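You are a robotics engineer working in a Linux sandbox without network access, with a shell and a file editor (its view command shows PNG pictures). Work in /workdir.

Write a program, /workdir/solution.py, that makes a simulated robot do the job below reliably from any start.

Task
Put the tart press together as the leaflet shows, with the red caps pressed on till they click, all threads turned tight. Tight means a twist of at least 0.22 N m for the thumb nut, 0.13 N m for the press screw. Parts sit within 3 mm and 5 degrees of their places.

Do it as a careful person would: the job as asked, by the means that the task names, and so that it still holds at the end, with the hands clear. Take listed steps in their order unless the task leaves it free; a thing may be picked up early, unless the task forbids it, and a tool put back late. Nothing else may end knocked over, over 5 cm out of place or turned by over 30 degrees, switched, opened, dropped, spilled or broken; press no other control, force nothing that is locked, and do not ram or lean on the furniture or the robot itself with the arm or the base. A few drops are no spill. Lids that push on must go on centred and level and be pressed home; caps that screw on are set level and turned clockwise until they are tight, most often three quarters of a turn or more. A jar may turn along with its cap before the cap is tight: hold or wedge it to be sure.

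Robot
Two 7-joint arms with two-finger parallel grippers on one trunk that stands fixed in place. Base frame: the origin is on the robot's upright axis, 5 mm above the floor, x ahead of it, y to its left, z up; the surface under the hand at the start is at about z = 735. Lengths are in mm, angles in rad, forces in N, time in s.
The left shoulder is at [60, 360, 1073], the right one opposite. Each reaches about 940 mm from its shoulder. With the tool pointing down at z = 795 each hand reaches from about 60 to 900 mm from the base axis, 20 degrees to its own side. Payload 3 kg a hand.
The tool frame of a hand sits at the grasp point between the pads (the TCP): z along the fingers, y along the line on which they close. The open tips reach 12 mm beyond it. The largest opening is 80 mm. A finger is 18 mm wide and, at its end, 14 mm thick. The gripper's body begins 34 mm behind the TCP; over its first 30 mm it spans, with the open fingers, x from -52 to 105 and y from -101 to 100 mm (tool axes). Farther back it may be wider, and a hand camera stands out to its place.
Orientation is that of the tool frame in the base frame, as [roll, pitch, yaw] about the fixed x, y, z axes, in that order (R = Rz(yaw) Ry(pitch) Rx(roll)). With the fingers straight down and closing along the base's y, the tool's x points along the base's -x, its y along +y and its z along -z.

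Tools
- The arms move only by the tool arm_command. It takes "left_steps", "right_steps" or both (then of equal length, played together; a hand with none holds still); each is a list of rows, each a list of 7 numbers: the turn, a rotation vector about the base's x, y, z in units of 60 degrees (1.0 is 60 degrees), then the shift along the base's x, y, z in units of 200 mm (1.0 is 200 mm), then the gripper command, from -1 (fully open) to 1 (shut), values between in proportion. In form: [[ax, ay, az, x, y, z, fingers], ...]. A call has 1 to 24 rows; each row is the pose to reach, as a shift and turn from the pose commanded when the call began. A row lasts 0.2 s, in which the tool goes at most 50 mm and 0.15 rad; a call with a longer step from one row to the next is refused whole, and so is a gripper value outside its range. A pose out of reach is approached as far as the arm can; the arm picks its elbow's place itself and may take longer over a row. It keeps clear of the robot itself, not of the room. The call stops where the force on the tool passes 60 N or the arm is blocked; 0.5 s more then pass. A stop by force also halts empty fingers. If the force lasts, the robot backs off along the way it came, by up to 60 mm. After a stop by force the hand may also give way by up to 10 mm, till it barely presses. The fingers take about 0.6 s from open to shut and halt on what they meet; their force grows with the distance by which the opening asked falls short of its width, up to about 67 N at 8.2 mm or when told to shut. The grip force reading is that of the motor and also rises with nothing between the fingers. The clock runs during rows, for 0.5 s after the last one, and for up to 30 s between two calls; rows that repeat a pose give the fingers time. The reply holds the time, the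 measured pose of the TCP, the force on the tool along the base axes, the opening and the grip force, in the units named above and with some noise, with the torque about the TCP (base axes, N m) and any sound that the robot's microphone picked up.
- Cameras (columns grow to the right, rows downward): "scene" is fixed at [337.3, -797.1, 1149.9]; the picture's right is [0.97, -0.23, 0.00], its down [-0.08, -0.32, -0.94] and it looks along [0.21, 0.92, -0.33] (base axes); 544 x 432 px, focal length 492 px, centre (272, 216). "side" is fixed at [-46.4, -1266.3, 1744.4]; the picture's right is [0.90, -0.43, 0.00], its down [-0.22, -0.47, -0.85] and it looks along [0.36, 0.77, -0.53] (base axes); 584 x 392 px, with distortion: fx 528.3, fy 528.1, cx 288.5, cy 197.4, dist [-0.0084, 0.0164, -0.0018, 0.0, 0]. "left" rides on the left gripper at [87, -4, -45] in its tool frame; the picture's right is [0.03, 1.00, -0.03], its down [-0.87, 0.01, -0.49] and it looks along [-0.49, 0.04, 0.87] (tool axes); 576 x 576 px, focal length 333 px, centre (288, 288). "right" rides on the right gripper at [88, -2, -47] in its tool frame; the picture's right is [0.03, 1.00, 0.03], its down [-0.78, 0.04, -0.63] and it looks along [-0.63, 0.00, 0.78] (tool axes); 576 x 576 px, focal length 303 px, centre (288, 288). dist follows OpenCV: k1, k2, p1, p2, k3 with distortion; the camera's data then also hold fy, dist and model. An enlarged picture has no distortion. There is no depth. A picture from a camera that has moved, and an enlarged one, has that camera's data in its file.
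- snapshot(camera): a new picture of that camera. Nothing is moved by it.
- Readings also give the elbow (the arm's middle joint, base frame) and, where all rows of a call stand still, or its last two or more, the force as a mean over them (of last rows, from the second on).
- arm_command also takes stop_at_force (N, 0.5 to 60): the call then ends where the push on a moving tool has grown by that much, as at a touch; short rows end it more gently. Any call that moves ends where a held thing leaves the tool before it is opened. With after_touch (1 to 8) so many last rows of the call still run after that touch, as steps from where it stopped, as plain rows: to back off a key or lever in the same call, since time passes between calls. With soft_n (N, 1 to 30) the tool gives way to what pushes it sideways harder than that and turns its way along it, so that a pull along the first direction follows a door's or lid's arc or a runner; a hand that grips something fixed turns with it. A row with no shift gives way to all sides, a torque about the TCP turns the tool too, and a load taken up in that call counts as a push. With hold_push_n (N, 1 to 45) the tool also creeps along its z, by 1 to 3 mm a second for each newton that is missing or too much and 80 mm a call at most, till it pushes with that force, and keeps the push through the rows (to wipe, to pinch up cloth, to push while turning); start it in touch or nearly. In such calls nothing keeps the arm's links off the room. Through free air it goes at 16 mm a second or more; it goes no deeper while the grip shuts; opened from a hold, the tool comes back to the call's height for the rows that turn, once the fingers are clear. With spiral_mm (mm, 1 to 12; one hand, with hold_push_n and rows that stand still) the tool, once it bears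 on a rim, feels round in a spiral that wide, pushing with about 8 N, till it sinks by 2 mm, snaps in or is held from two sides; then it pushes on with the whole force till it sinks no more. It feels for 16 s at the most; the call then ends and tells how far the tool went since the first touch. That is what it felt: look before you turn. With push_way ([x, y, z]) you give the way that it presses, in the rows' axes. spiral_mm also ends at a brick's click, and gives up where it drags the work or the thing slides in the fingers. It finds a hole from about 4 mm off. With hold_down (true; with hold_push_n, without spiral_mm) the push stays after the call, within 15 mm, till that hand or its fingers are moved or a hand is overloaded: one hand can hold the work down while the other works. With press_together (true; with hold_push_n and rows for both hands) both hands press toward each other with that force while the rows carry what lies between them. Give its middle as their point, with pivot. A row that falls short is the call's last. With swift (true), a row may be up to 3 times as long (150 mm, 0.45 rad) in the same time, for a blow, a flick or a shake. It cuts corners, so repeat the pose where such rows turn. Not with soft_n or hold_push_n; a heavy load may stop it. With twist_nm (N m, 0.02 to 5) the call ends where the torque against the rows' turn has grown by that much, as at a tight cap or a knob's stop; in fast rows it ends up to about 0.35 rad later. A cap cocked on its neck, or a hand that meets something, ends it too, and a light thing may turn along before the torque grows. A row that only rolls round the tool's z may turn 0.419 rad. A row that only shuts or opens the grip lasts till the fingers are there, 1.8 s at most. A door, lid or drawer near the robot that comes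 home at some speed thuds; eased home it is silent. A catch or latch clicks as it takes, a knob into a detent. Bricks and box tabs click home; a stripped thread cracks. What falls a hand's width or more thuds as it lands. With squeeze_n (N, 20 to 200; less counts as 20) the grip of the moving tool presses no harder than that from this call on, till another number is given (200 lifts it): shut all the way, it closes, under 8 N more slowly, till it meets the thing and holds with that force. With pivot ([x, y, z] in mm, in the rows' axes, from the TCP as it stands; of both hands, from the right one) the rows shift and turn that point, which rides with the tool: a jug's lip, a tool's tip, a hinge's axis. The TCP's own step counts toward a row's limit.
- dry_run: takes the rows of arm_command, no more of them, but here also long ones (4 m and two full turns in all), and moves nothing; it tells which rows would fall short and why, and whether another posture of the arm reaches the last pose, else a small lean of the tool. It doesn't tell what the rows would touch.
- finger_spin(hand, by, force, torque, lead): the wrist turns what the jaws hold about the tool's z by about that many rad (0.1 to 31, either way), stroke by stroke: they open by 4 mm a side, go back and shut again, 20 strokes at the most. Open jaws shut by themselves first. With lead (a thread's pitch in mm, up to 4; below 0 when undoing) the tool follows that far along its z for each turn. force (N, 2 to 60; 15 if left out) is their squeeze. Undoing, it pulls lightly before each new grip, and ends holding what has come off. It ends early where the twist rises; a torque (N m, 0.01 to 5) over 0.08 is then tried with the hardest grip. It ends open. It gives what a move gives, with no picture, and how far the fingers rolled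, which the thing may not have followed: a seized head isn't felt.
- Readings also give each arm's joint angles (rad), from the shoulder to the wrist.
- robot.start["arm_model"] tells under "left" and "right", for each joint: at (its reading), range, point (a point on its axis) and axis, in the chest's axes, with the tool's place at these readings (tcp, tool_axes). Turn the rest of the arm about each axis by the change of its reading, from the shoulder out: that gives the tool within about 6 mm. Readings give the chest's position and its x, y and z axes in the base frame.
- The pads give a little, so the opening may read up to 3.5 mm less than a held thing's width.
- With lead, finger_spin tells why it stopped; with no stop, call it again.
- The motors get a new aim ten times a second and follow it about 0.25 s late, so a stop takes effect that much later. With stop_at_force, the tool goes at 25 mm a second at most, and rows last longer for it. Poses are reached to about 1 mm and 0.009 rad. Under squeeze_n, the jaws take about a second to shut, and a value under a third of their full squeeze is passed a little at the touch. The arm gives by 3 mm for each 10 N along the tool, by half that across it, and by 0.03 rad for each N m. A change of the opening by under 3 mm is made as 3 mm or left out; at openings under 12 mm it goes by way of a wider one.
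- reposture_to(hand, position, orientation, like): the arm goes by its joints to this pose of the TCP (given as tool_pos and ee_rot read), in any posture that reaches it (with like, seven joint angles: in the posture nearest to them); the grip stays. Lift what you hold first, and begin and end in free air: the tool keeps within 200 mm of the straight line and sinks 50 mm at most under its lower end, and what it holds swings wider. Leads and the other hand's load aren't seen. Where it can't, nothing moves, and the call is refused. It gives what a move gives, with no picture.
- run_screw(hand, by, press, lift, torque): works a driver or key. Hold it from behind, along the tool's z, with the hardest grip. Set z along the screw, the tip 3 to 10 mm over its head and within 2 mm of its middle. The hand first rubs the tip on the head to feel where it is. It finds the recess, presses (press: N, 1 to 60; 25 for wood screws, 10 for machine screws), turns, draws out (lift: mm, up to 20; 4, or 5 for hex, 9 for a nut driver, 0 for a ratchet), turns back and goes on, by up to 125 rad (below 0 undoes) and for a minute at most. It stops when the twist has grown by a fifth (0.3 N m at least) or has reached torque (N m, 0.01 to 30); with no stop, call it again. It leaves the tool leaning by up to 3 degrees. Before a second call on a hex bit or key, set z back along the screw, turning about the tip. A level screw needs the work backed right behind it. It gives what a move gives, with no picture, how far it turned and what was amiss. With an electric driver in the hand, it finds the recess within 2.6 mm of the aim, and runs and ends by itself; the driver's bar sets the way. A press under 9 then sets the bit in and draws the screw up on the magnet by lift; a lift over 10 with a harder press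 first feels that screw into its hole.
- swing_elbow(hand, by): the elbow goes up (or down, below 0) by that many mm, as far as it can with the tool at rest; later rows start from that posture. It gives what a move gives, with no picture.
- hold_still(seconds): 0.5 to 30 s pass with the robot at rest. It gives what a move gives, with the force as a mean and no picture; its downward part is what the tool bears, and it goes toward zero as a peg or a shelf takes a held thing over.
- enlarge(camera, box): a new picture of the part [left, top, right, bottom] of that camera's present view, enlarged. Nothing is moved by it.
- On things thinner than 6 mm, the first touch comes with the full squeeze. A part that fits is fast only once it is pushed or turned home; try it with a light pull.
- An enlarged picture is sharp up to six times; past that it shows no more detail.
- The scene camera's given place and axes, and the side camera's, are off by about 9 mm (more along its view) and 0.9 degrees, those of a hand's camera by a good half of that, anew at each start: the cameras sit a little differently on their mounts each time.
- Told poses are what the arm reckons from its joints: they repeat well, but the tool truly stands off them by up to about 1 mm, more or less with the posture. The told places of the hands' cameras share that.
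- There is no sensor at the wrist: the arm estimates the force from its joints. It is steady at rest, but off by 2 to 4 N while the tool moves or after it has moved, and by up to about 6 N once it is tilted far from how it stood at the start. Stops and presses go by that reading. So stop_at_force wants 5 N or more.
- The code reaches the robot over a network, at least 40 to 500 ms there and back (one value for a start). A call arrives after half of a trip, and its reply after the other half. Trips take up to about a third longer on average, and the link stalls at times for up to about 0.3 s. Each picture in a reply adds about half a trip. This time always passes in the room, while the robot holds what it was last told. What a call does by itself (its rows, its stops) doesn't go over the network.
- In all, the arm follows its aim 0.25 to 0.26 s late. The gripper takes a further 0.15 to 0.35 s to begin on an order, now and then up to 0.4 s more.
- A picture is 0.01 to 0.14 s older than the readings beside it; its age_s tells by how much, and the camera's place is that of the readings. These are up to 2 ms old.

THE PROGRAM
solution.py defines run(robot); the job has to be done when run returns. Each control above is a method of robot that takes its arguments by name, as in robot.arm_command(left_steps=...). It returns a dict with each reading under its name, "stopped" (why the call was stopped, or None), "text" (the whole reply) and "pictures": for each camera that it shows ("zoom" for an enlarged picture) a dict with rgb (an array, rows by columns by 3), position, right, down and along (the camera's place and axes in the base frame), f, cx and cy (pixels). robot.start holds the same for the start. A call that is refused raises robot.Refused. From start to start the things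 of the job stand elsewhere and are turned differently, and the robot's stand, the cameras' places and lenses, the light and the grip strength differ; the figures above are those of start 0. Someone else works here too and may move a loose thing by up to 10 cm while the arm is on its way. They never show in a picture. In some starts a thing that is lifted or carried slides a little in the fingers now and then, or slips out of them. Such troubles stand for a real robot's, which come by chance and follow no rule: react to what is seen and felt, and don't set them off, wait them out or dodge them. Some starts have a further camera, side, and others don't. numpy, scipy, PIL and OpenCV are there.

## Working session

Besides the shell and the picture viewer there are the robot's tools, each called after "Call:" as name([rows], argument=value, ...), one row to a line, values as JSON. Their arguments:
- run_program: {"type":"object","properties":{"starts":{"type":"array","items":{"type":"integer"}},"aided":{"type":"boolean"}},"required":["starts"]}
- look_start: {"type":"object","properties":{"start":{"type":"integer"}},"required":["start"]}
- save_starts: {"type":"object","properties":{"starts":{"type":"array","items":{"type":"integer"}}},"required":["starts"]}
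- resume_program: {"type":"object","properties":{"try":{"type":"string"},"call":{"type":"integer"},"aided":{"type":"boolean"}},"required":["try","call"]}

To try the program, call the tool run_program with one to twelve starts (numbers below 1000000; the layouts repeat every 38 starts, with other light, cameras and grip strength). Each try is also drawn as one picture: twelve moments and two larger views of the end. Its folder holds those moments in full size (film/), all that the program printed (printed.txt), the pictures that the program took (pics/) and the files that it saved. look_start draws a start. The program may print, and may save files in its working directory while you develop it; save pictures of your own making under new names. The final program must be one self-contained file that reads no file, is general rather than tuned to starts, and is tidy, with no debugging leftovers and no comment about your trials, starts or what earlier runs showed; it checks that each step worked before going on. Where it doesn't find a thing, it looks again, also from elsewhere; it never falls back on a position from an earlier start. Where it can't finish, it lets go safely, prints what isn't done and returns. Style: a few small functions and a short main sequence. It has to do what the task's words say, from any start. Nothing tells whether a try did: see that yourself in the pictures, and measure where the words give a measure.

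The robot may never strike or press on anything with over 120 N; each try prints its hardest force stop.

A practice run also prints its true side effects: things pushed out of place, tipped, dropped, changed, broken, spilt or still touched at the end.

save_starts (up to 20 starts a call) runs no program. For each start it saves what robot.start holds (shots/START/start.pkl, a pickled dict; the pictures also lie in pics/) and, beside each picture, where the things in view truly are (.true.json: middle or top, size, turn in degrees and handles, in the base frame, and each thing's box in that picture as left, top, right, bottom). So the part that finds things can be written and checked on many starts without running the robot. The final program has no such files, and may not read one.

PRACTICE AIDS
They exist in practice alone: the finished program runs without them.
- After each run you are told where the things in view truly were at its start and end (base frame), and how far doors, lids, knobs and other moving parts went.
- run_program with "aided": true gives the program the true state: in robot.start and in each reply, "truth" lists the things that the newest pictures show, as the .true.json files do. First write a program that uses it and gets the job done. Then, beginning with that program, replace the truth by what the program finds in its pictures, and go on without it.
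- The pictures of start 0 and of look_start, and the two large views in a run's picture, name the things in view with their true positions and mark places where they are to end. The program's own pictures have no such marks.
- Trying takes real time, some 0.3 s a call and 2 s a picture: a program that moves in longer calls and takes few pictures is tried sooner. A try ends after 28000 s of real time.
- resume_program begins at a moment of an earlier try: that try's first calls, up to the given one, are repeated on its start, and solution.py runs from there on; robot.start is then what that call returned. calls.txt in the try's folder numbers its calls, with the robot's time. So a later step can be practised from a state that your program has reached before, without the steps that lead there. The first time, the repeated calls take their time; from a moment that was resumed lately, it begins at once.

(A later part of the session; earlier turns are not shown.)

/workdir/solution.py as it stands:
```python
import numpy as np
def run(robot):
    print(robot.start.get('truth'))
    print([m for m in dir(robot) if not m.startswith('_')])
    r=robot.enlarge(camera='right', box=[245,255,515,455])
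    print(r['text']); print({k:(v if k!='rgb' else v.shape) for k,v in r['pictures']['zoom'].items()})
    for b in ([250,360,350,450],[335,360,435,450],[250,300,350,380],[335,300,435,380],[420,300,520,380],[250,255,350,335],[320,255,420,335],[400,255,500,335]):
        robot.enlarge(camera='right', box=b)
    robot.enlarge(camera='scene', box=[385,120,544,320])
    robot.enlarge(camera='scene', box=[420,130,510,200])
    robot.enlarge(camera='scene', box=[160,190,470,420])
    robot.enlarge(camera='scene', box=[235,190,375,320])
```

View /tmp/a.png

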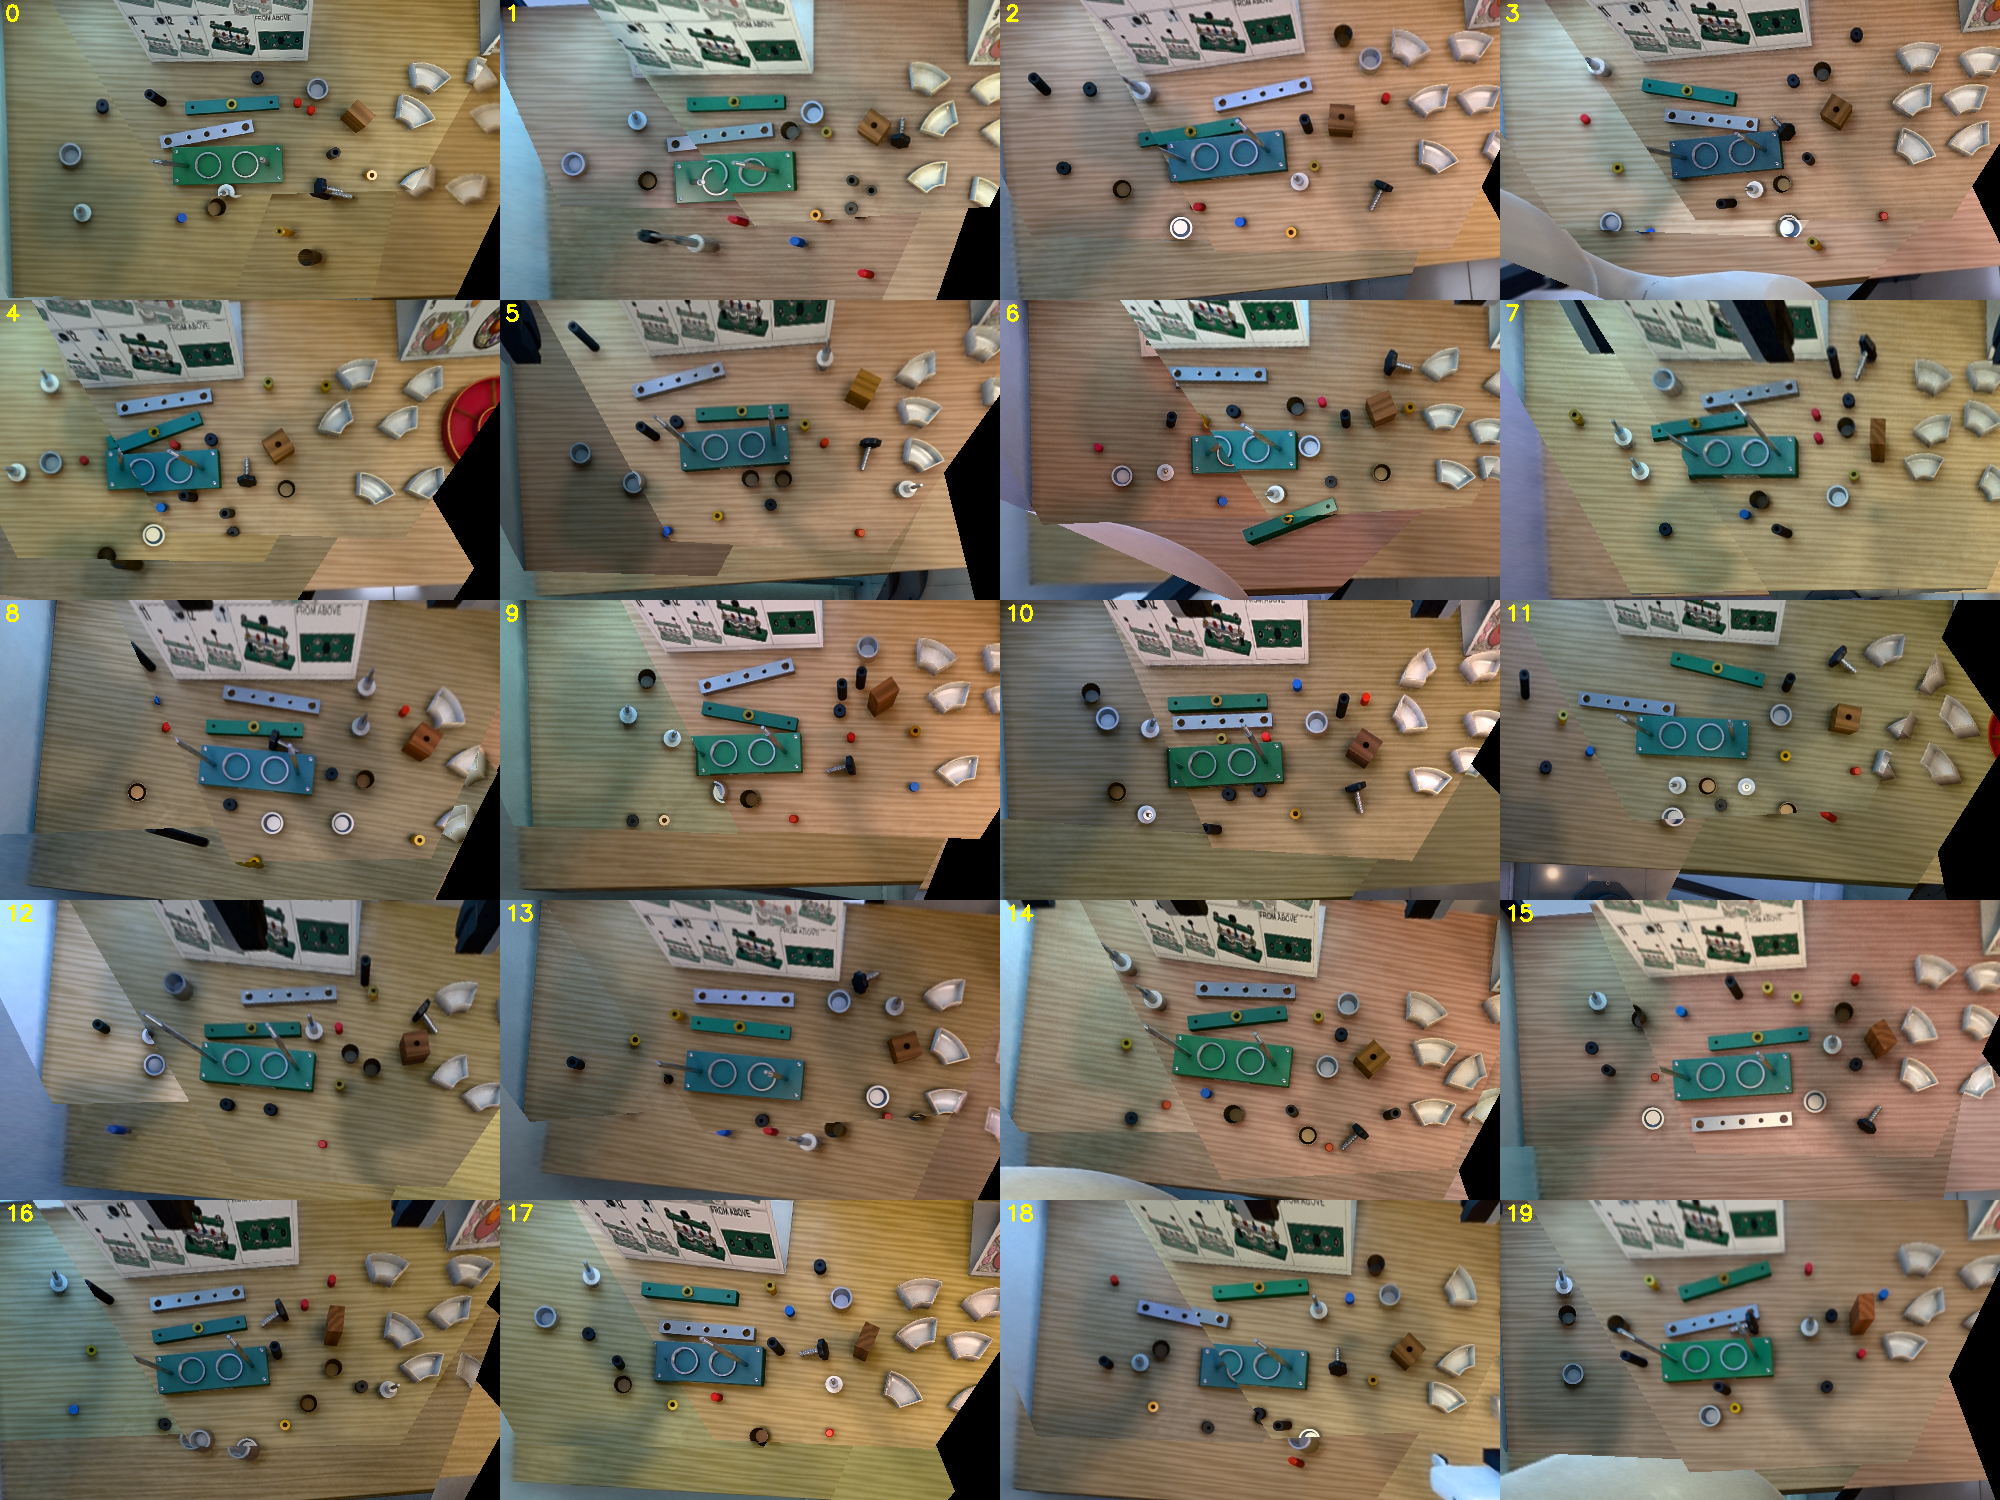

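```bash
mkdir -p /workdir/dev; cd /workdir; cat > dev/lib0.py <<'E'
import numpy as np, pickle, time, os
from scipy.spatial.transform import Rotation as Rot
DOWN=np.diag([-1.,1,-1])
def Rz(a): return Rot.from_rotvec([0,0,a]).as_matrix()
def Ry(a): return Rot.from_rotvec([0,a,0]).as_matrix()
def Rx(a): return Rot.from_rotvec([a,0,0]).as_matrix()
def att(yaw=0,lean=0): return Rz(yaw)@Ry(lean)@DOWN
class Arm:
    def __init__(s,robot,side):
        s.robot=robot;s.side=side;s.read(robot.start);s.g=1-s.w/40 if s.w>79 else 1
        s.cp,s.cR=s.p.copy(),s.R.copy()
    def read(s,r):
        s.r=r
        s.p=np.array(r[s.side+'_tool_pos']);s.R=Rot.from_euler('xyz',r[s.side+'_ee_rot']).as_matrix()
        s.F=np.array(r[s.side+'_contact_force']);s.w=r[s.side+'_gripper_width'];s.q=np.array(r[s.side+'_joint angles'])
        s.T=np.array(r[s.side+'_wrist_torque'])
        return r
    def go(s,p=None,R=None,w=None,step=45,rows_min=1,hold=0,**kw):
        p=s.p if p is None else np.array(p,float);R=s.R if R is None else R
        if w is not None: s.g=float(np.clip(1-w/40,-1,1))
        while True:
            d=p-s.p;a=Rot.from_matrix(R@s.R.T).as_rotvec()
            n=int(max(np.ceil(np.linalg.norm(d)/step),np.ceil(np.linalg.norm(a)/.14),rows_min))
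            rows=[[*(a*k/n/(np.pi/3)),*(d*k/n/200),s.g] for k in range(1,n+1)]
            rows+=rows[-1:]*hold
            rows=[[float(x) for x in r] for r in rows]
            r=s.read(s.robot.arm_command(**{s.side+'_steps':rows[:24]},**kw))
            if n<=24 or r['stopped']: break
        s.err=(s.p-p).round(2),Rot.from_matrix(s.R@R.T).as_rotvec().round(4)
        return r
    def snap(s): return s.robot.snapshot(camera=s.side)['pictures'][s.side]
E
cat > dev/e1.py <<'E'
def run(robot):
    print(os.getcwd(), os.path.exists('/workdir/dev/lib0.py'), os.cpu_count())
    L,R=Arm(robot,'left'),Arm(robot,'right')
    t=time.time()
    r=R.go([560,-100,1000],att(0));print(r['text'],list(r['pictures']),list(r),time.time()-t,R.err)
    for i in range(3):
        t=time.time();r=R.go([560,-100,1000],att(0));print(time.time()-t,R.err,r['time_s'])
    t=time.time();r=robot.snapshot(camera='right');print(r['text'],list(r),time.time()-t)
    for p,y in (([600,-80,930],0),([600,-80,930],1.),([600,-80,930],-1.),([600,20,930],-1.57),([600,20,930],0),([600,20,930],1.57)):
        t=time.time();r=R.go(p,att(y));print(time.time()-t,R.err,r['time_s'],R.q,R.F,r['stopped'])
        r=R.read(robot.hold_still(seconds=.5));print(R.p-p,R.F)
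        r=R.go(p,att(y));print(R.err)
        R.snap()
    print(r['text'])
    R.go([500,-60,1050],att(1.57,-1.57),w=50);print(R.r['text'])
    L.go([450,120,1080],att(-1.57,-.6));print(L.r['text'])
    L.snap()
    r=robot.dry_run(left_steps=[[0,0,0,3,0,0,-1]]);print(r)
E
cat dev/lib0.py dev/e1.py > solution.py
```

```text
(no output)
```

Call:
run_program(starts=[0])

```text
start 0: the program ran to its end; ended at 49 s after 33 calls; force stops 0; side effects: none; picture: runs/004_start0/film.png
truly, at the start (base frame, mm): press die middle [605.0, 419.0, 744.0], turned -105.0 degrees; fluted tart tin middle [374.0, -148.0, 743.0], turned -85.0 degrees; press plunger middle [523.0, 28.0, 762.0], turned -65.0 degrees; stop sleeve middle [620.0, -232.0, 756.0], turned -159.0 degrees; guide bush middle [441.0, -84.0, 744.0], turned 46.0 degrees; press die middle [780.0, -194.0, 744.0], turned -137.0 degrees; fluted tart tin middle [481.0, 70.0, 743.0], turned -95.0 degrees; press plunger middle [466.0, 390.0, 762.0], turned -29.0 degrees; stop sleeve middle [751.0, 198.0, 756.0], turned -109.0 degrees; guide bush middle [568.0, -328.0, 744.0], turned -138.0 degrees; ram bar middle [668.0, 79.0, 740.0], turned -79.0 degrees; thrust pad middle [456.0, 153.0, 743.0], turned 27.0 degrees; press bridge middle [741.0, 17.0, 742.0], turned -86.0 degrees; plunger cap middle [729.0, -179.0, 743.0], turned -91.0 degrees; thumb nut middle [809.0, -46.0, 742.0], turned 1.0 degrees; plunger cap middle [748.0, -146.0, 743.0], turned -89.0 degrees
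truly, at the end (base frame, mm): press die middle [605.0, 419.0, 744.0], turned -105.0 degrees; fluted tart tin middle [374.0, -148.0, 743.0], turned -85.0 degrees; press plunger middle [523.0, 28.0, 762.0], turned -65.0 degrees; stop sleeve middle [620.0, -232.0, 756.0], turned -159.0 degrees; guide bush middle [441.0, -84.0, 744.0], turned 46.0 degrees; press die middle [780.0, -194.0, 744.0], turned -137.0 degrees; fluted tart tin middle [481.0, 70.0, 743.0], turned -95.0 degrees; press plunger middle [466.0, 390.0, 762.0], turned -29.0 degrees; stop sleeve middle [751.0, 198.0, 756.0], turned -109.0 degrees; guide bush middle [568.0, -328.0, 744.0], turned -138.0 degrees; ram bar middle [668.0, 79.0, 740.0], turned -79.0 degrees; thrust pad middle [456.0, 153.0, 743.0], turned 27.0 degrees; press bridge middle [741.0, 17.0, 742.0], turned -86.0 degrees; plunger cap middle [729.0, -179.0, 743.0], turned -91.0 degrees; thumb nut middle [809.0, -46.0, 742.0], turned 1.0 degrees; plunger cap middle [748.0, -146.0, 743.0], turned -89.0 degrees
, 0.098, 2.466, 0.054, 1.213, 0.148]
left_elbow: [-33.2, 360.0, 1385.9]
right_tool_pos: [600.4, 19.6, 930.3]
right_ee_rot: [-3.14, 0.004, -1.567]
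right_contact_force: [-2.0, -1.3, 0.1]
right_wrist_torque: [0.07, -0.03, -0.25]
right_gripper_width: 80.0
right_grip_force: 0.1
right_joint angles: [0.412, 0.499, 0.225, 1.759, -0.134, 0.895, -0.878]
right_elbow: [255.9, -253.9, 1311.9]
right joints allow a turn about the tool's z of: [3.142, -3.142]
chest position: [0.2, -0.2, 1073.1]
chest axes: [[1.0, 0.0, 0.0], [0.0, 1.0, 0.0], [0.0, 0.0, 1.0]]
time_s: 44.6
left_tool_pos: [437.7, 284.2, 1122.5]
left_ee_rot: [-3.14, 0.002, 3.14]
left_contact_force: [-0.1, 0.2, -0.1]
left_wrist_torque: [0.19, -0.03, -0.04]
left_gripper_width: 80.0
left_grip_force: 0.0
left_joint angles: [0.086, -0.541, 0.098, 2.466, 0.054, 1.213, 0.148]
left_elbow: [-33.2, 360.0, 1385.9]
right_tool_pos: [499.9, -59.7, 1050.1]
right_ee_rot: [1.009, 1.571, 2.579]
right_contact_force: [-2.1, -2.6, -0.6]
right_wrist_torque: [-0.05, 0.16, -0.32]
right_gripper_width: 50.0
right_grip_force: 0.1
right_joint angles: [-0.393, 0.094, 0.637, 2.429, 1.735, 1.384, -2.527]
right_elbow: [167.0, -350.9, 1380.9]
right joints allow a turn about the tool's z of: [4.538, -1.047]
chest position: [-0.0, -0.0, 1073.1]
chest axes: [[1.0, 0.0, 0.0002], [0.0, 1.0, -0.0002], [-0.0002, 0.0002, 1.0]]
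time_s: 48.0
left_tool_pos: [449.7, 120.5, 1080.1]
left_ee_rot: [3.136, 0.604, 1.562]
left_contact_force: [-0.3, 0.4, -0.9]
left_wrist_torque: [-0.07, 0.05, -0.02]
left_gripper_width: 80.0
left_grip_force: 0.1
left_joint angles: [0.757, -0.4, -0.337, 2.546, 0.595, 0.799, -1.532]
left_elbow: [41.1, 415.1, 1394.0]
right_tool_pos: [500.0, -59.6, 1049.7]
right_ee_rot: [-1.864, 1.571, -0.29]
right_contact_force: [-3.2, -2.4, -1.7]
right_wrist_torque: [0.02, 0.28, -0.39]
right_gripper_width: 50.0
right_grip_force: 0.0
right_joint angles: [-0.393, 0.098, 0.635, 2.428, 1.731, 1.386, -2.525]
right_elbow: [168.1, -352.0, 1380.9]
left joints allow a turn about the tool's z of: [3.316, -3.665]
chest position: [0.1, -0.2, 1073.1]
chest axes: [[1.0, -0.0001, 0.0001], [0.0001, 1.0, 0.0], [-0.0001, 0.0, 1.0]]
{'stopped': None, 'text': 'left hand would fall short: row 1 (row 1: the arm is stretched; short by 214.0 mm and 0.0 rad; no clear posture reaches the last pose from here)', 'left hand would fall short': 'row 1 (row 1: the arm is stretched; short by 214.0 mm and 0.0 rad; no clear posture reaches the last pose from here)', 'pictures': {}}
```

```bash
cd /workdir; grep -v '^left_\|^chest' runs/004_start0/printed.txt | head -50; cat runs/004_start0/calls.txt | head -8; ls runs/004_start0/pics | grep png; cat > dev/mont.py <<'E'
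import sys,glob
from PIL import Image,ImageDraw
def mont(fs,out='/tmp/a.png',cols=3,size=576):
    rows=(len(fs)+cols-1)//cols
    W=Image.new('RGB',(cols*size,rows*size))
    for i,f in enumerate(fs):
        im=Image.open(f) if isinstance(f,str) else Image.fromarray(f)
        k=size/max(im.size);im=im.convert('RGB').resize((int(im.size[0]*k),int(im.size[1]*k)),Image.LANCZOS)
        if isinstance(f,str): ImageDraw.Draw(im).text((3,3),f.split('/')[-1],fill=(255,255,0))
        W.paste(im,((i%cols)*size,(i//cols)*size))
    W.save(out)
if __name__=='__main__':
    mont(sys.argv[3:],cols=int(sys.argv[1]),size=int(sys.argv[2]))
E
python3 dev/mont.py 3 576 $(ls runs/004_start0/pics/*.png | tail -6)
```

```text
/workdir/runs/004_start0 True 2
time_s: 1.6
right_tool_pos: [559.7, -100.0, 1000.4]
right_ee_rot: [3.142, 0.002, 3.14]
right_contact_force: [0.8, -1.8, 1.3]
right_wrist_torque: [0.2, 0.18, -0.07]
right_gripper_width: 80.0
right_grip_force: 0.0
right_joint angles: [0.363, 0.124, 0.119, 2.105, -0.019, 0.911, 0.494]
right_elbow: [169.1, -308.1, 1376.0]
right joints allow a turn about the tool's z of: [1.571, -4.189]
0.4426853656768799 (array([-0.1,  0. , -0.7]), array([-0.0004,  0.    , -0.0016])) 2.7
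0.43444347381591797 (array([-0.2, -0.1,  0.4]), array([-0.0004,  0.    , -0.0016])) 3.9
0.4281764030456543 (array([ 0.7, -0.2,  0.1]), array([-0.0006, -0.    ,  0.0066])) 5.0
taken ['stopped', 'text', 'taken', 'pictures'] 0.6275007724761963
0.5525166988372803 (array([-0.2,  0.6,  0.9]), array([-0.0016,  0.    , -0.0004])) 6.9 [ 0.374  0.351  0.112  1.981 -0.052  0.813  0.515] [-0.6 -1.2  1.9] None
[-0.1  0.4 -0.6] [-0.1 -1.1  1.3]
(array([-0.2,  0.5,  0.6]), array([ 0.0006, -0.002 , -0.0004]))
1.0096187591552734 (array([ 0.6, -1.1,  0. ]), array([-0.0078,  0.0045, -0.0014])) 12.7 [ 0.237  0.361  0.253  1.976 -0.127  0.826 -0.436] [ 0.2 -0.4  0.4] None
[ 0.4 -0.6 -0.2] [ 0.8 -0.7  0.1]
(array([-0.2,  0.7,  0. ]), array([0.0009, 0.0013, 0.0056]))
1.5032684803009033 (array([ 0.2, -0.6,  0.6]), array([-0.0003,  0.0041, -0.0016])) 19.8 [ 0.503  0.349 -0.028  1.981  0.014  0.815  1.47 ] [-1.2 -1.   0.8] None
[ 0.3 -0.7  0.6] [-0.7 -0.8  1. ]
(array([ 0.2,  0.5, -0.2]), array([-0.0023, -0.0057, -0.0076]))
0.8894450664520264 (array([ 0.7, -1.4,  0.1]), array([-0.002 ,  0.0006,  0.0044])) 25.1 [ 0.86   0.506 -0.281  1.756  0.171  0.904  2.072] [-0.4 -2.  -0.9] None
[-0.7 -0.3 -0.6] [-1.7  0.  -1.2]
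(array([ 0.4, -0.4,  0.4]), array([-0.002 ,  0.0016, -0.0026]))
1.3606114387512207 (array([-0.5,  0.5,  0.2]), array([-0.0006, -0.    ,  0.0016])) 31.6 [ 0.623  0.489 -0.01   1.759  0.007  0.895  0.607] [-0.3 -2.7  1.5] None
[-0.5  0.3 -0.1] [-0.3 -2.1  1.8]
(array([ 0.5,  0.1, -0.3]), array([ 0.0006,  0.002 , -0.0016]))
1.4537746906280518 (array([-0.5,  0. ,  0.4]), array([-0.005 , -0.0004,  0.0076])) 38.1 [ 0.417  0.499  0.223  1.756 -0.141  0.904 -0.874] [-0.7 -2.5 -0.4] None
[-0.5  0.   0.4] [-1.  -2.  -0.1]
(array([ 0.4, -0.4,  0.3]), array([ 0.004 , -0.0016,  0.0046]))
time_s: 40.7
right_tool_pos: [600.4, 19.6, 930.3]
right_ee_rot: [-3.14, 0.004, -1.567]
right_contact_force: [-2.0, -1.3, 0.1]
right_wrist_torque: [0.07, -0.03, -0.25]
right_gripper_width: 80.0
right_grip_force: 0.1
right_joint angles: [0.412, 0.499, 0.225, 1.759, -0.134, 0.895, -0.878]
right_elbow: [255.9, -253.9, 1311.9]
right joints allow a turn about the tool's z of: [3.142, -3.142]
time_s: 44.6
right_tool_pos: [499.9, -59.7, 1050.1]
right_ee_rot: [1.009, 1.571, 2.579]
right_contact_force: [-2.1, -2.6, -0.6]
right_wrist_torque: [-0.05, 0.16, -0.32]
right_gripper_width: 50.0
right_grip_force: 0.1
1 1.6 s arm_command
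2 2.7 s arm_command
3 3.9 s arm_command
4 5.0 s arm_command
5 5.4 s snapshot
6 6.9 s arm_command
7 8.4 s hold_still
8 9.5 s arm_command
000_left.png
000_right.png
000_scene.png
000_side.png
005_right.png
010_right.png
015_right.png
020_right.png
025_right.png
030_right.png
035_right.png
039_left.png
```

View /tmp/a.png

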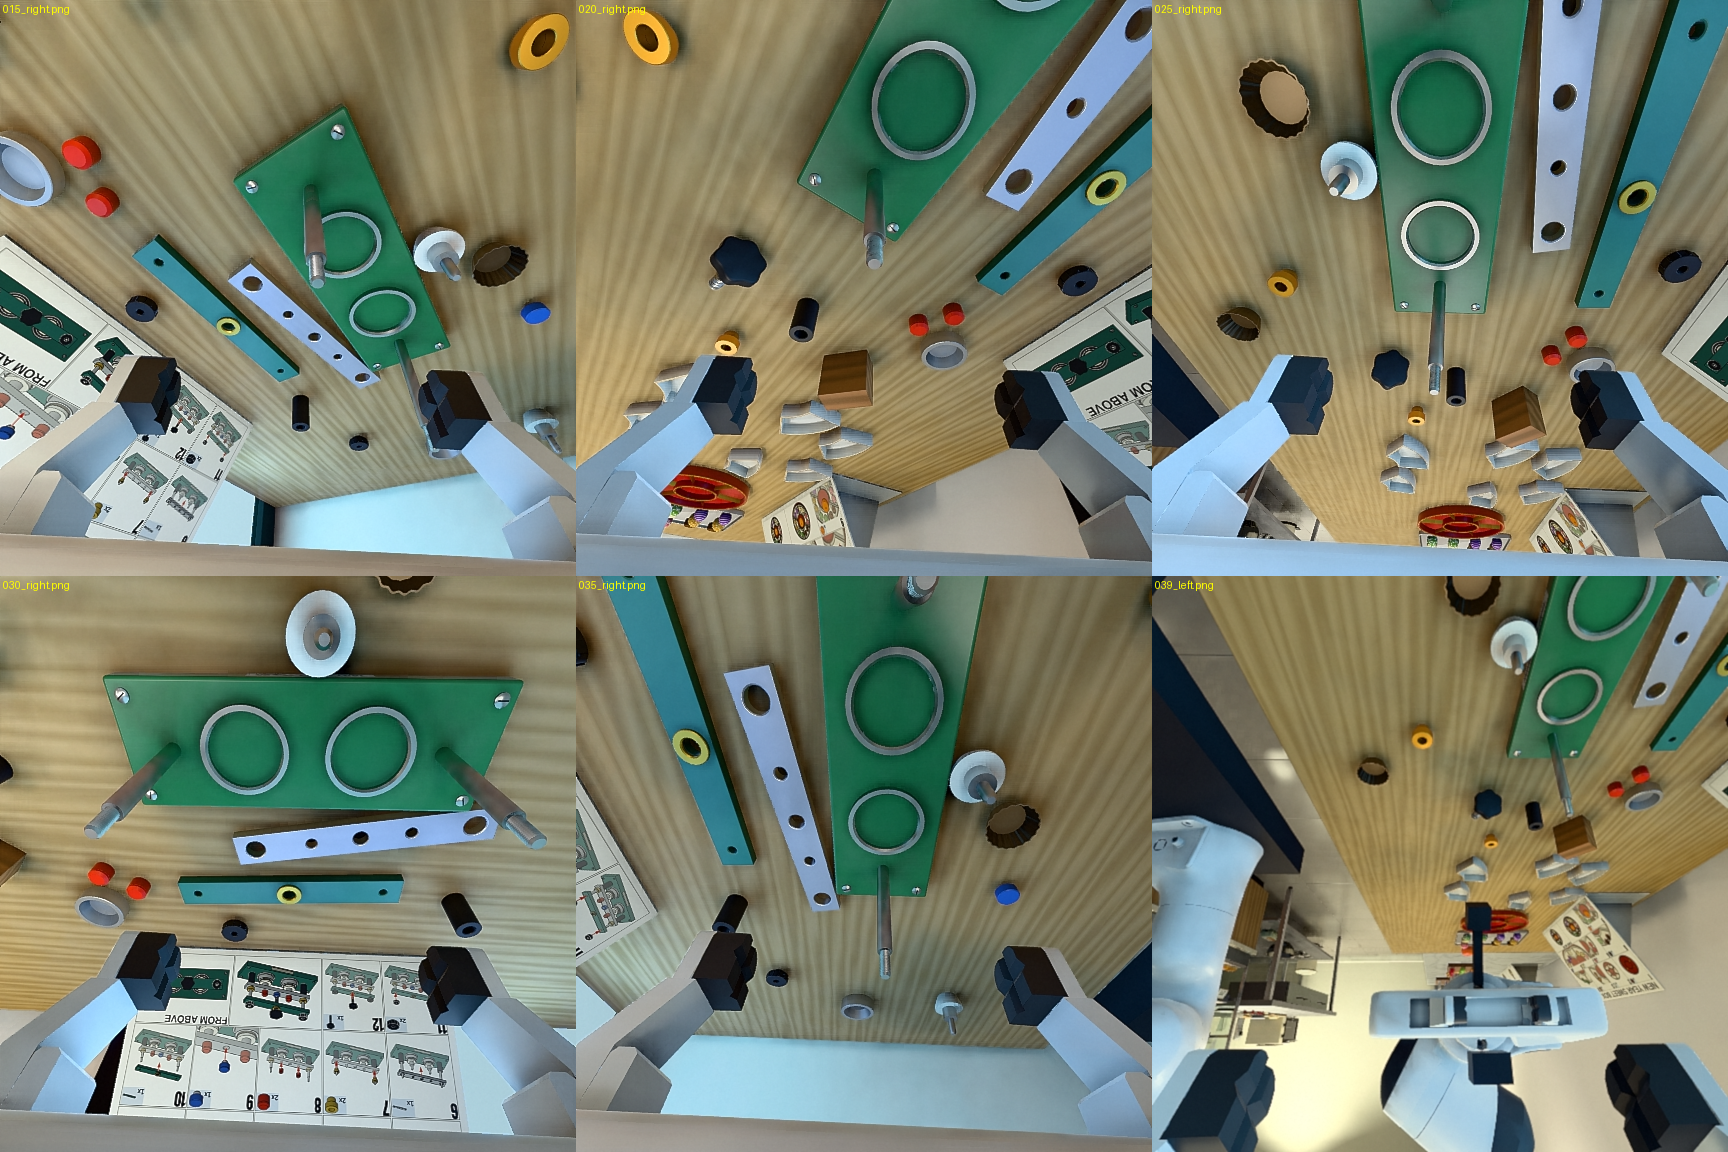

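```bash
cd /workdir; cat > dev/e1.py <<'E'
def proj(c,P):
    P=np.array(P)-c['position'];d=P@c['along']
    return np.array([c['cx']+c['f']*(P@c['right'])/d,c['cy']+c['f']*(P@c['down'])/d]),d
def zoom(robot,cam,P,half):
    c=robot.snapshot(camera=cam)['pictures'][cam]
    u,d=proj(c,P);h=half*c['f']/d
    return robot.enlarge(camera=cam,box=[float(x) for x in (u[0]-h,u[1]-h,u[0]+h,u[1]+h)])
def run(robot):
    L,R=Arm(robot,'left'),Arm(robot,'right')
    np.set_printoptions(precision=2,suppress=True,linewidth=200)
    def raw(d,n=1,hold=0):
        rows=[[0,0,0,*[float(x)*k/n/200 for x in d],-1] for k in range(1,n+1)]
        r=R.read(robot.arm_command(right_steps=rows+rows[-1:]*hold))
        R.cp+=d
        print(d,r['time_s'],R.p-R.cp,1000*Rot.from_matrix(R.R@R.cR.T).as_rotvec(),R.F)
    raw([0,0,-150],4)
    for i in range(8): raw([0,0,0])
    raw([0,80,0],2)
    for i in range(4): raw([0,0,0])
    for i in range(8): raw([0.3,0,0])
    for i in range(8): raw([0,-.3,0])
    for i in range(8): raw([0,0,-.3])
    for i in range(6): raw([0,0,-5],2)
    for i in range(4): raw([0,0,20],4)
    R.go([500,-60,1050],att(1.57,-1.5),w=50)
    L.go([500,40,1100],att(-1.57,-.6))
    zoom(robot,'left',R.p,45)
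    zoom(robot,'left',R.p,130)
    R.go([500,-60,1000],att(0,0),w=80)
    L.go([500,160,1000],att(-1.57,-.6))
    zoom(robot,'left',R.p,40)
    zoom(robot,'left',R.p+[0,0,70],140)
    L.go([420,150,980],att(-1.2,-.6))
    zoom(robot,'left',R.p+[0,-40,0],25)
    R.go([450,-500,1130],att(0,0),w=80)
    zoom(robot,'scene',R.p-[0,0,10],60)
    R.go([450,-500,1000],att(0,0),w=0,hold=4)
    zoom(robot,'scene',R.p+[0,0,50],120)
    R.go([450,-500,1000],att(1.57,0),w=0,hold=4)
    zoom(robot,'scene',R.p+[0,0,50],120)
    zoom(robot,'scene',R.p+[0,0,10],40)
    zoom(robot,'right',R.p,25)
    print(R.r['text'])
E
cat dev/lib0.py dev/e1.py > solution.py
```

```text
(no output)
```

Call:
run_program(starts=[0], aided=true)

```text
start 0: the program crashed; ended at 69 s after 54 calls; force stops 0; side effects: none; picture: runs/005_start0/film.png
truly, at the start (base frame, mm): press die middle [605.0, 419.0, 744.0], turned -105.0 degrees; fluted tart tin middle [374.0, -148.0, 743.0], turned -85.0 degrees; press plunger middle [523.0, 28.0, 762.0], turned -65.0 degrees; stop sleeve middle [620.0, -232.0, 756.0], turned -159.0 degrees; guide bush middle [441.0, -84.0, 744.0], turned 46.0 degrees; press die middle [780.0, -194.0, 744.0], turned -137.0 degrees; fluted tart tin middle [481.0, 70.0, 743.0], turned -95.0 degrees; press plunger middle [466.0, 390.0, 762.0], turned -29.0 degrees; stop sleeve middle [751.0, 198.0, 756.0], turned -109.0 degrees; guide bush middle [568.0, -328.0, 744.0], turned -138.0 degrees; ram bar middle [668.0, 79.0, 740.0], turned -79.0 degrees; thrust pad middle [456.0, 153.0, 743.0], turned 27.0 degrees; press bridge middle [741.0, 17.0, 742.0], turned -86.0 degrees; plunger cap middle [729.0, -179.0, 743.0], turned -91.0 degrees;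 thumb nut middle [809.0, -46.0, 742.0], turned 1.0 degrees; plunger cap middle [748.0, -146.0, 743.0], turned -89.0 degrees
truly, at the end (base frame, mm): press die middle [605.0, 419.0, 744.0], turned -105.0 degrees; fluted tart tin middle [374.0, -148.0, 743.0], turned -85.0 degrees; press plunger middle [523.0, 28.0, 762.0], turned -65.0 degrees; stop sleeve middle [620.0, -232.0, 756.0], turned -159.0 degrees; guide bush middle [441.0, -84.0, 744.0], turned 46.0 degrees; press die middle [780.0, -194.0, 744.0], turned -137.0 degrees; fluted tart tin middle [481.0, 70.0, 743.0], turned -95.0 degrees; press plunger middle [466.0, 390.0, 762.0], turned -29.0 degrees; stop sleeve middle [751.0, 198.0, 756.0], turned -109.0 degrees; guide bush middle [568.0, -328.0, 744.0], turned -138.0 degrees; ram bar middle [668.0, 79.0, 740.0], turned -79.0 degrees; thrust pad middle [456.0, 153.0, 743.0], turned 27.0 degrees; press bridge middle [741.0, 17.0, 742.0], turned -86.0 degrees; plunger cap middle [729.0, -179.0, 743.0], turned -91.0 degrees; thumb nut middle [809.0, -46.0, 742.0], turned 1.0 degrees; plunger cap middle [748.0, -146.0, 743.0], turned -89.0 degrees
3, 0] 29.1 [-0.4  0.8  0. ] [ 0.81 -0.    0.  ] [-0.7 -2.9  1.2]
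[0, -0.3, 0] 30.2 [ 0.2 -0.3  0. ] [ 0.81 -0.    0.  ] [-1.2 -2.8  1.2]
[0, -0.3, 0] 31.4 [0.2 0.1 0. ] [ 0.81 -0.    0.  ] [-1.2 -2.9  1. ]
[0, -0.3, 0] 32.5 [0.2 0.4 0. ] [ 0.81 -0.    0.  ] [-1.2 -2.7  1.1]
[0, -0.3, 0] 33.6 [0.2 0.7 0. ] [ 0.81 -0.    0.  ] [-1.2 -2.9  1.1]
[0, -0.3, 0] 34.8 [-0.1  0.  -0.2] [ 0.81 -0.    0.  ] [-0.9 -2.1  1.8]
[0, 0, -0.3] 35.9 [-0.1  0.1  0.2] [ 0.81 -0.    0.  ] [-0.9 -2.1  1.6]
[0, 0, -0.3] 37.0 [-0.1  0.1  0.5] [ 0.81 -0.    0.  ] [-0.9 -1.9  1.7]
[0, 0, -0.3] 38.2 [ 0.  -0.1 -0.2] [ 0.81 -0.    1.  ] [-0.5 -2.5  1.3]
[0, 0, -0.3] 39.3 [ 0.  -0.1  0.2] [ 0.81 -0.    0.  ] [-0.5 -2.5  1.4]
[0, 0, -0.3] 40.4 [ 0.  -0.1  0.5] [ 0.81 -0.    0.  ] [-0.6 -2.5  1.3]
[0, 0, -0.3] 41.5 [-0.1  0.1 -0.2] [ 0.81 -0.    0.  ] [ 0.1 -1.7  1. ]
[0, 0, -0.3] 42.7 [-0.1  0.1  0.2] [ 0.81 -0.    0.  ] [ 0.  -1.6  1.1]
[0, 0, -0.3] 43.8 [-0.1  0.1  0.5] [ 0.81 -0.    0.  ] [ 0.  -1.7  1.1]
[0, 0, -5] 45.1 [0.2 0.1 0.3] [ 0.81 -0.    1.  ] [-1.  -1.4  0.6]
[0, 0, -5] 46.5 [ 0.1  0.1 -0.2] [ 0.81 -0.    1.  ] [-1.2 -0.6  1.9]
[0, 0, -5] 47.8 [0.3 0.1 0.1] [ 0.81 -0.    1.  ] [-1.3  0.1  1. ]
[0, 0, -5] 49.1 [ 0.2  0.5 -0. ] [ 0.81 -0.    1.  ] [-1.4 -1.1  2. ]
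[0, 0, -5] 50.5 [0.  0.3 0.2] [ 0.81 -0.    1.  ] [-2.3 -0.9  2. ]
[0, 0, -5] 51.8 [0.3 0.4 0.2] [ 0.81 -0.    0.  ] [-1.5 -1.   2.1]
[0, 0, 20] 53.5 [0.1 0.4 0.4] [ 0.81 -0.    0.  ] [ 0.4 -0.6  0.4]
[0, 0, 20] 55.2 [-0.1  0.5  0.6] [ 0.81 -0.    0.  ] [-0.9 -1.7  0. ]
[0, 0, 20] 57.0 [-0.4  0.4 -0.1] [ 0.81 -0.    0.  ] [-1.3 -0.9  0.5]
[0, 0, 20] 58.7 [ 0.2  0.1 -0.1] [ 0.81 -0.    1.  ] [-1.7  0.1 -0.7]
Traceback (most recent call last):
  File "solution.py", line 59, in run
    zoom(robot,'left',R.p,130)
    ~~~~^^^^^^^^^^^^^^^^^^^^^^
  File "solution.py", line 38, in zoom
    return robot.enlarge(camera=cam,box=[float(x) for x in (u[0]-h,u[1]-h,u[0]+h,u[1]+h)])
           ~~~~~~~~~~~~~^^^^^^^^^^^^^^^^^^^^^^^^^^^^^^^^^^^^^^^^^^^^^^^^^^^^^^^^^^^^^^^^^^
Refused: 600.6984613997857 is not a number from 0 to 576
```

```bash
cd /workdir; d=$(ls -d runs/* | tail -1); head -48 $d/printed.txt;  python3 dev/mont.py 3 576 $(ls $d/pics/*zoom.png)
```

```text
[0, 0, -150] 1.6 [-0.1 -0.1 -0.1] [ 0. -0.  1.] [ 0.5 -1.8  1.3]
[0, 0, 0] 2.7 [ 0.1 -0.2  0. ] [0. 0. 0.] [ 1.2 -2.   0.7]
[0, 0, 0] 3.9 [ 0.1 -0.2  0. ] [ 0. -0.  1.] [ 1.2 -2.   0.7]
[0, 0, 0] 5.0 [ 0.1 -0.2  0. ] [0. 0. 0.] [ 1.1 -2.   0.7]
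[0, 0, 0] 6.1 [ 0.1 -0.2  0. ] [0. 0. 0.] [ 1.3 -2.1  0.7]
[0, 0, 0] 7.3 [ 0.1 -0.2  0. ] [0. 0. 0.] [ 1.3 -2.   0.8]
[0, 0, 0] 8.4 [ 0.1 -0.2  0. ] [0. 0. 0.] [ 1.2 -2.1  0.6]
[0, 0, 0] 9.6 [ 0.1 -0.2  0. ] [ 0. -0.  1.] [ 1.1 -1.9  0.7]
[0, 0, 0] 10.7 [ 0.1 -0.2  0. ] [0. 0. 0.] [ 1.2 -1.9  0.8]
[0, 80, 0] 12.0 [ 0.1 -0.2  0.6] [-3.19  0.01 -1.  ] [-1.1 -4.1  1.5]
[0, 0, 0] 13.2 [0.  0.2 0. ] [ 0.81 -0.    0.  ] [-0.1 -3.3  1.3]
[0, 0, 0] 14.3 [0.  0.2 0.1] [ 0.81 -0.    0.  ] [-0.1 -3.4  1.4]
[0, 0, 0] 15.4 [0.  0.2 0.1] [ 0.81 -0.    0.  ] [-0.2 -3.4  1.4]
[0, 0, 0] 16.6 [0.  0.2 0.1] [ 0.81 -0.    0.  ] [-0.1 -3.3  1.4]
[0.3, 0, 0] 17.7 [-0.3  0.2  0.1] [ 0.81 -0.    0.  ] [-0.1 -3.4  1.4]
[0.3, 0, 0] 18.9 [-0.6  0.2  0.1] [ 0.81 -0.    0.  ] [-0.2 -3.3  1.4]
[0.3, 0, 0] 20.0 [0. 0. 0.] [ 0.81 -0.    0.  ] [ 0.  -2.9  1.3]
[0.3, 0, 0] 21.1 [-0.4  0.1  0. ] [ 0.81 -0.    1.  ] [-0.1 -3.   1.2]
[0.3, 0, 0] 22.3 [-0.6  0.1  0. ] [ 0.81 -0.    1.  ] [ 0.  -3.   1.4]
[0.3, 0, 0] 23.4 [ 0.3 -0.2  0. ] [ 0.81 -0.    0.  ] [-0.7 -2.9  1.2]
[0.3, 0, 0] 24.5 [-0.1 -0.1  0. ] [ 0.81 -0.    1.  ] [-0.7 -2.9  1.3]
[0.3, 0, 0] 25.7 [-0.4 -0.1  0. ] [ 0.81 -0.    1.  ] [-0.7 -2.9  1.1]
[0, -0.3, 0] 26.8 [-0.4  0.2  0. ] [ 0.81 -0.    1.  ] [-0.8 -2.8  1.2]
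[0, -0.3, 0] 28.0 [-0.4  0.5  0. ] [ 0.81 -0.    1.  ] [-0.8 -2.8  1.3]
[0, -0.3, 0] 29.1 [-0.4  0.8  0. ] [ 0.81 -0.    0.  ] [-0.7 -2.9  1.2]
[0, -0.3, 0] 30.2 [ 0.2 -0.3  0. ] [ 0.81 -0.    0.  ] [-1.2 -2.8  1.2]
[0, -0.3, 0] 31.4 [0.2 0.1 0. ] [ 0.81 -0.    0.  ] [-1.2 -2.9  1. ]
[0, -0.3, 0] 32.5 [0.2 0.4 0. ] [ 0.81 -0.    0.  ] [-1.2 -2.7  1.1]
[0, -0.3, 0] 33.6 [0.2 0.7 0. ] [ 0.81 -0.    0.  ] [-1.2 -2.9  1.1]
[0, -0.3, 0] 34.8 [-0.1  0.  -0.2] [ 0.81 -0.    0.  ] [-0.9 -2.1  1.8]
[0, 0, -0.3] 35.9 [-0.1  0.1  0.2] [ 0.81 -0.    0.  ] [-0.9 -2.1  1.6]
[0, 0, -0.3] 37.0 [-0.1  0.1  0.5] [ 0.81 -0.    0.  ] [-0.9 -1.9  1.7]
[0, 0, -0.3] 38.2 [ 0.  -0.1 -0.2] [ 0.81 -0.    1.  ] [-0.5 -2.5  1.3]
[0, 0, -0.3] 39.3 [ 0.  -0.1  0.2] [ 0.81 -0.    0.  ] [-0.5 -2.5  1.4]
[0, 0, -0.3] 40.4 [ 0.  -0.1  0.5] [ 0.81 -0.    0.  ] [-0.6 -2.5  1.3]
[0, 0, -0.3] 41.5 [-0.1  0.1 -0.2] [ 0.81 -0.    0.  ] [ 0.1 -1.7  1. ]
[0, 0, -0.3] 42.7 [-0.1  0.1  0.2] [ 0.81 -0.    0.  ] [ 0.  -1.6  1.1]
[0, 0, -0.3] 43.8 [-0.1  0.1  0.5] [ 0.81 -0.    0.  ] [ 0.  -1.7  1.1]
[0, 0, -5] 45.1 [0.2 0.1 0.3] [ 0.81 -0.    1.  ] [-1.  -1.4  0.6]
[0, 0, -5] 46.5 [ 0.1  0.1 -0.2] [ 0.81 -0.    1.  ] [-1.2 -0.6  1.9]
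[0, 0, -5] 47.8 [0.3 0.1 0.1] [ 0.81 -0.    1.  ] [-1.3  0.1  1. ]
[0, 0, -5] 49.1 [ 0.2  0.5 -0. ] [ 0.81 -0.    1.  ] [-1.4 -1.1  2. ]
[0, 0, -5] 50.5 [0.  0.3 0.2] [ 0.81 -0.    1.  ] [-2.3 -0.9  2. ]
[0, 0, -5] 51.8 [0.3 0.4 0.2] [ 0.81 -0.    0.  ] [-1.5 -1.   2.1]
[0, 0, 20] 53.5 [0.1 0.4 0.4] [ 0.81 -0.    0.  ] [ 0.4 -0.6  0.4]
[0, 0, 20] 55.2 [-0.1  0.5  0.6] [ 0.81 -0.    0.  ] [-0.9 -1.7  0. ]
[0, 0, 20] 57.0 [-0.4  0.4 -0.1] [ 0.81 -0.    0.  ] [-1.3 -0.9  0.5]
[0, 0, 20] 58.7 [ 0.2  0.1 -0.1] [ 0.81 -0.    1.  ] [-1.7  0.1 -0.7]
```

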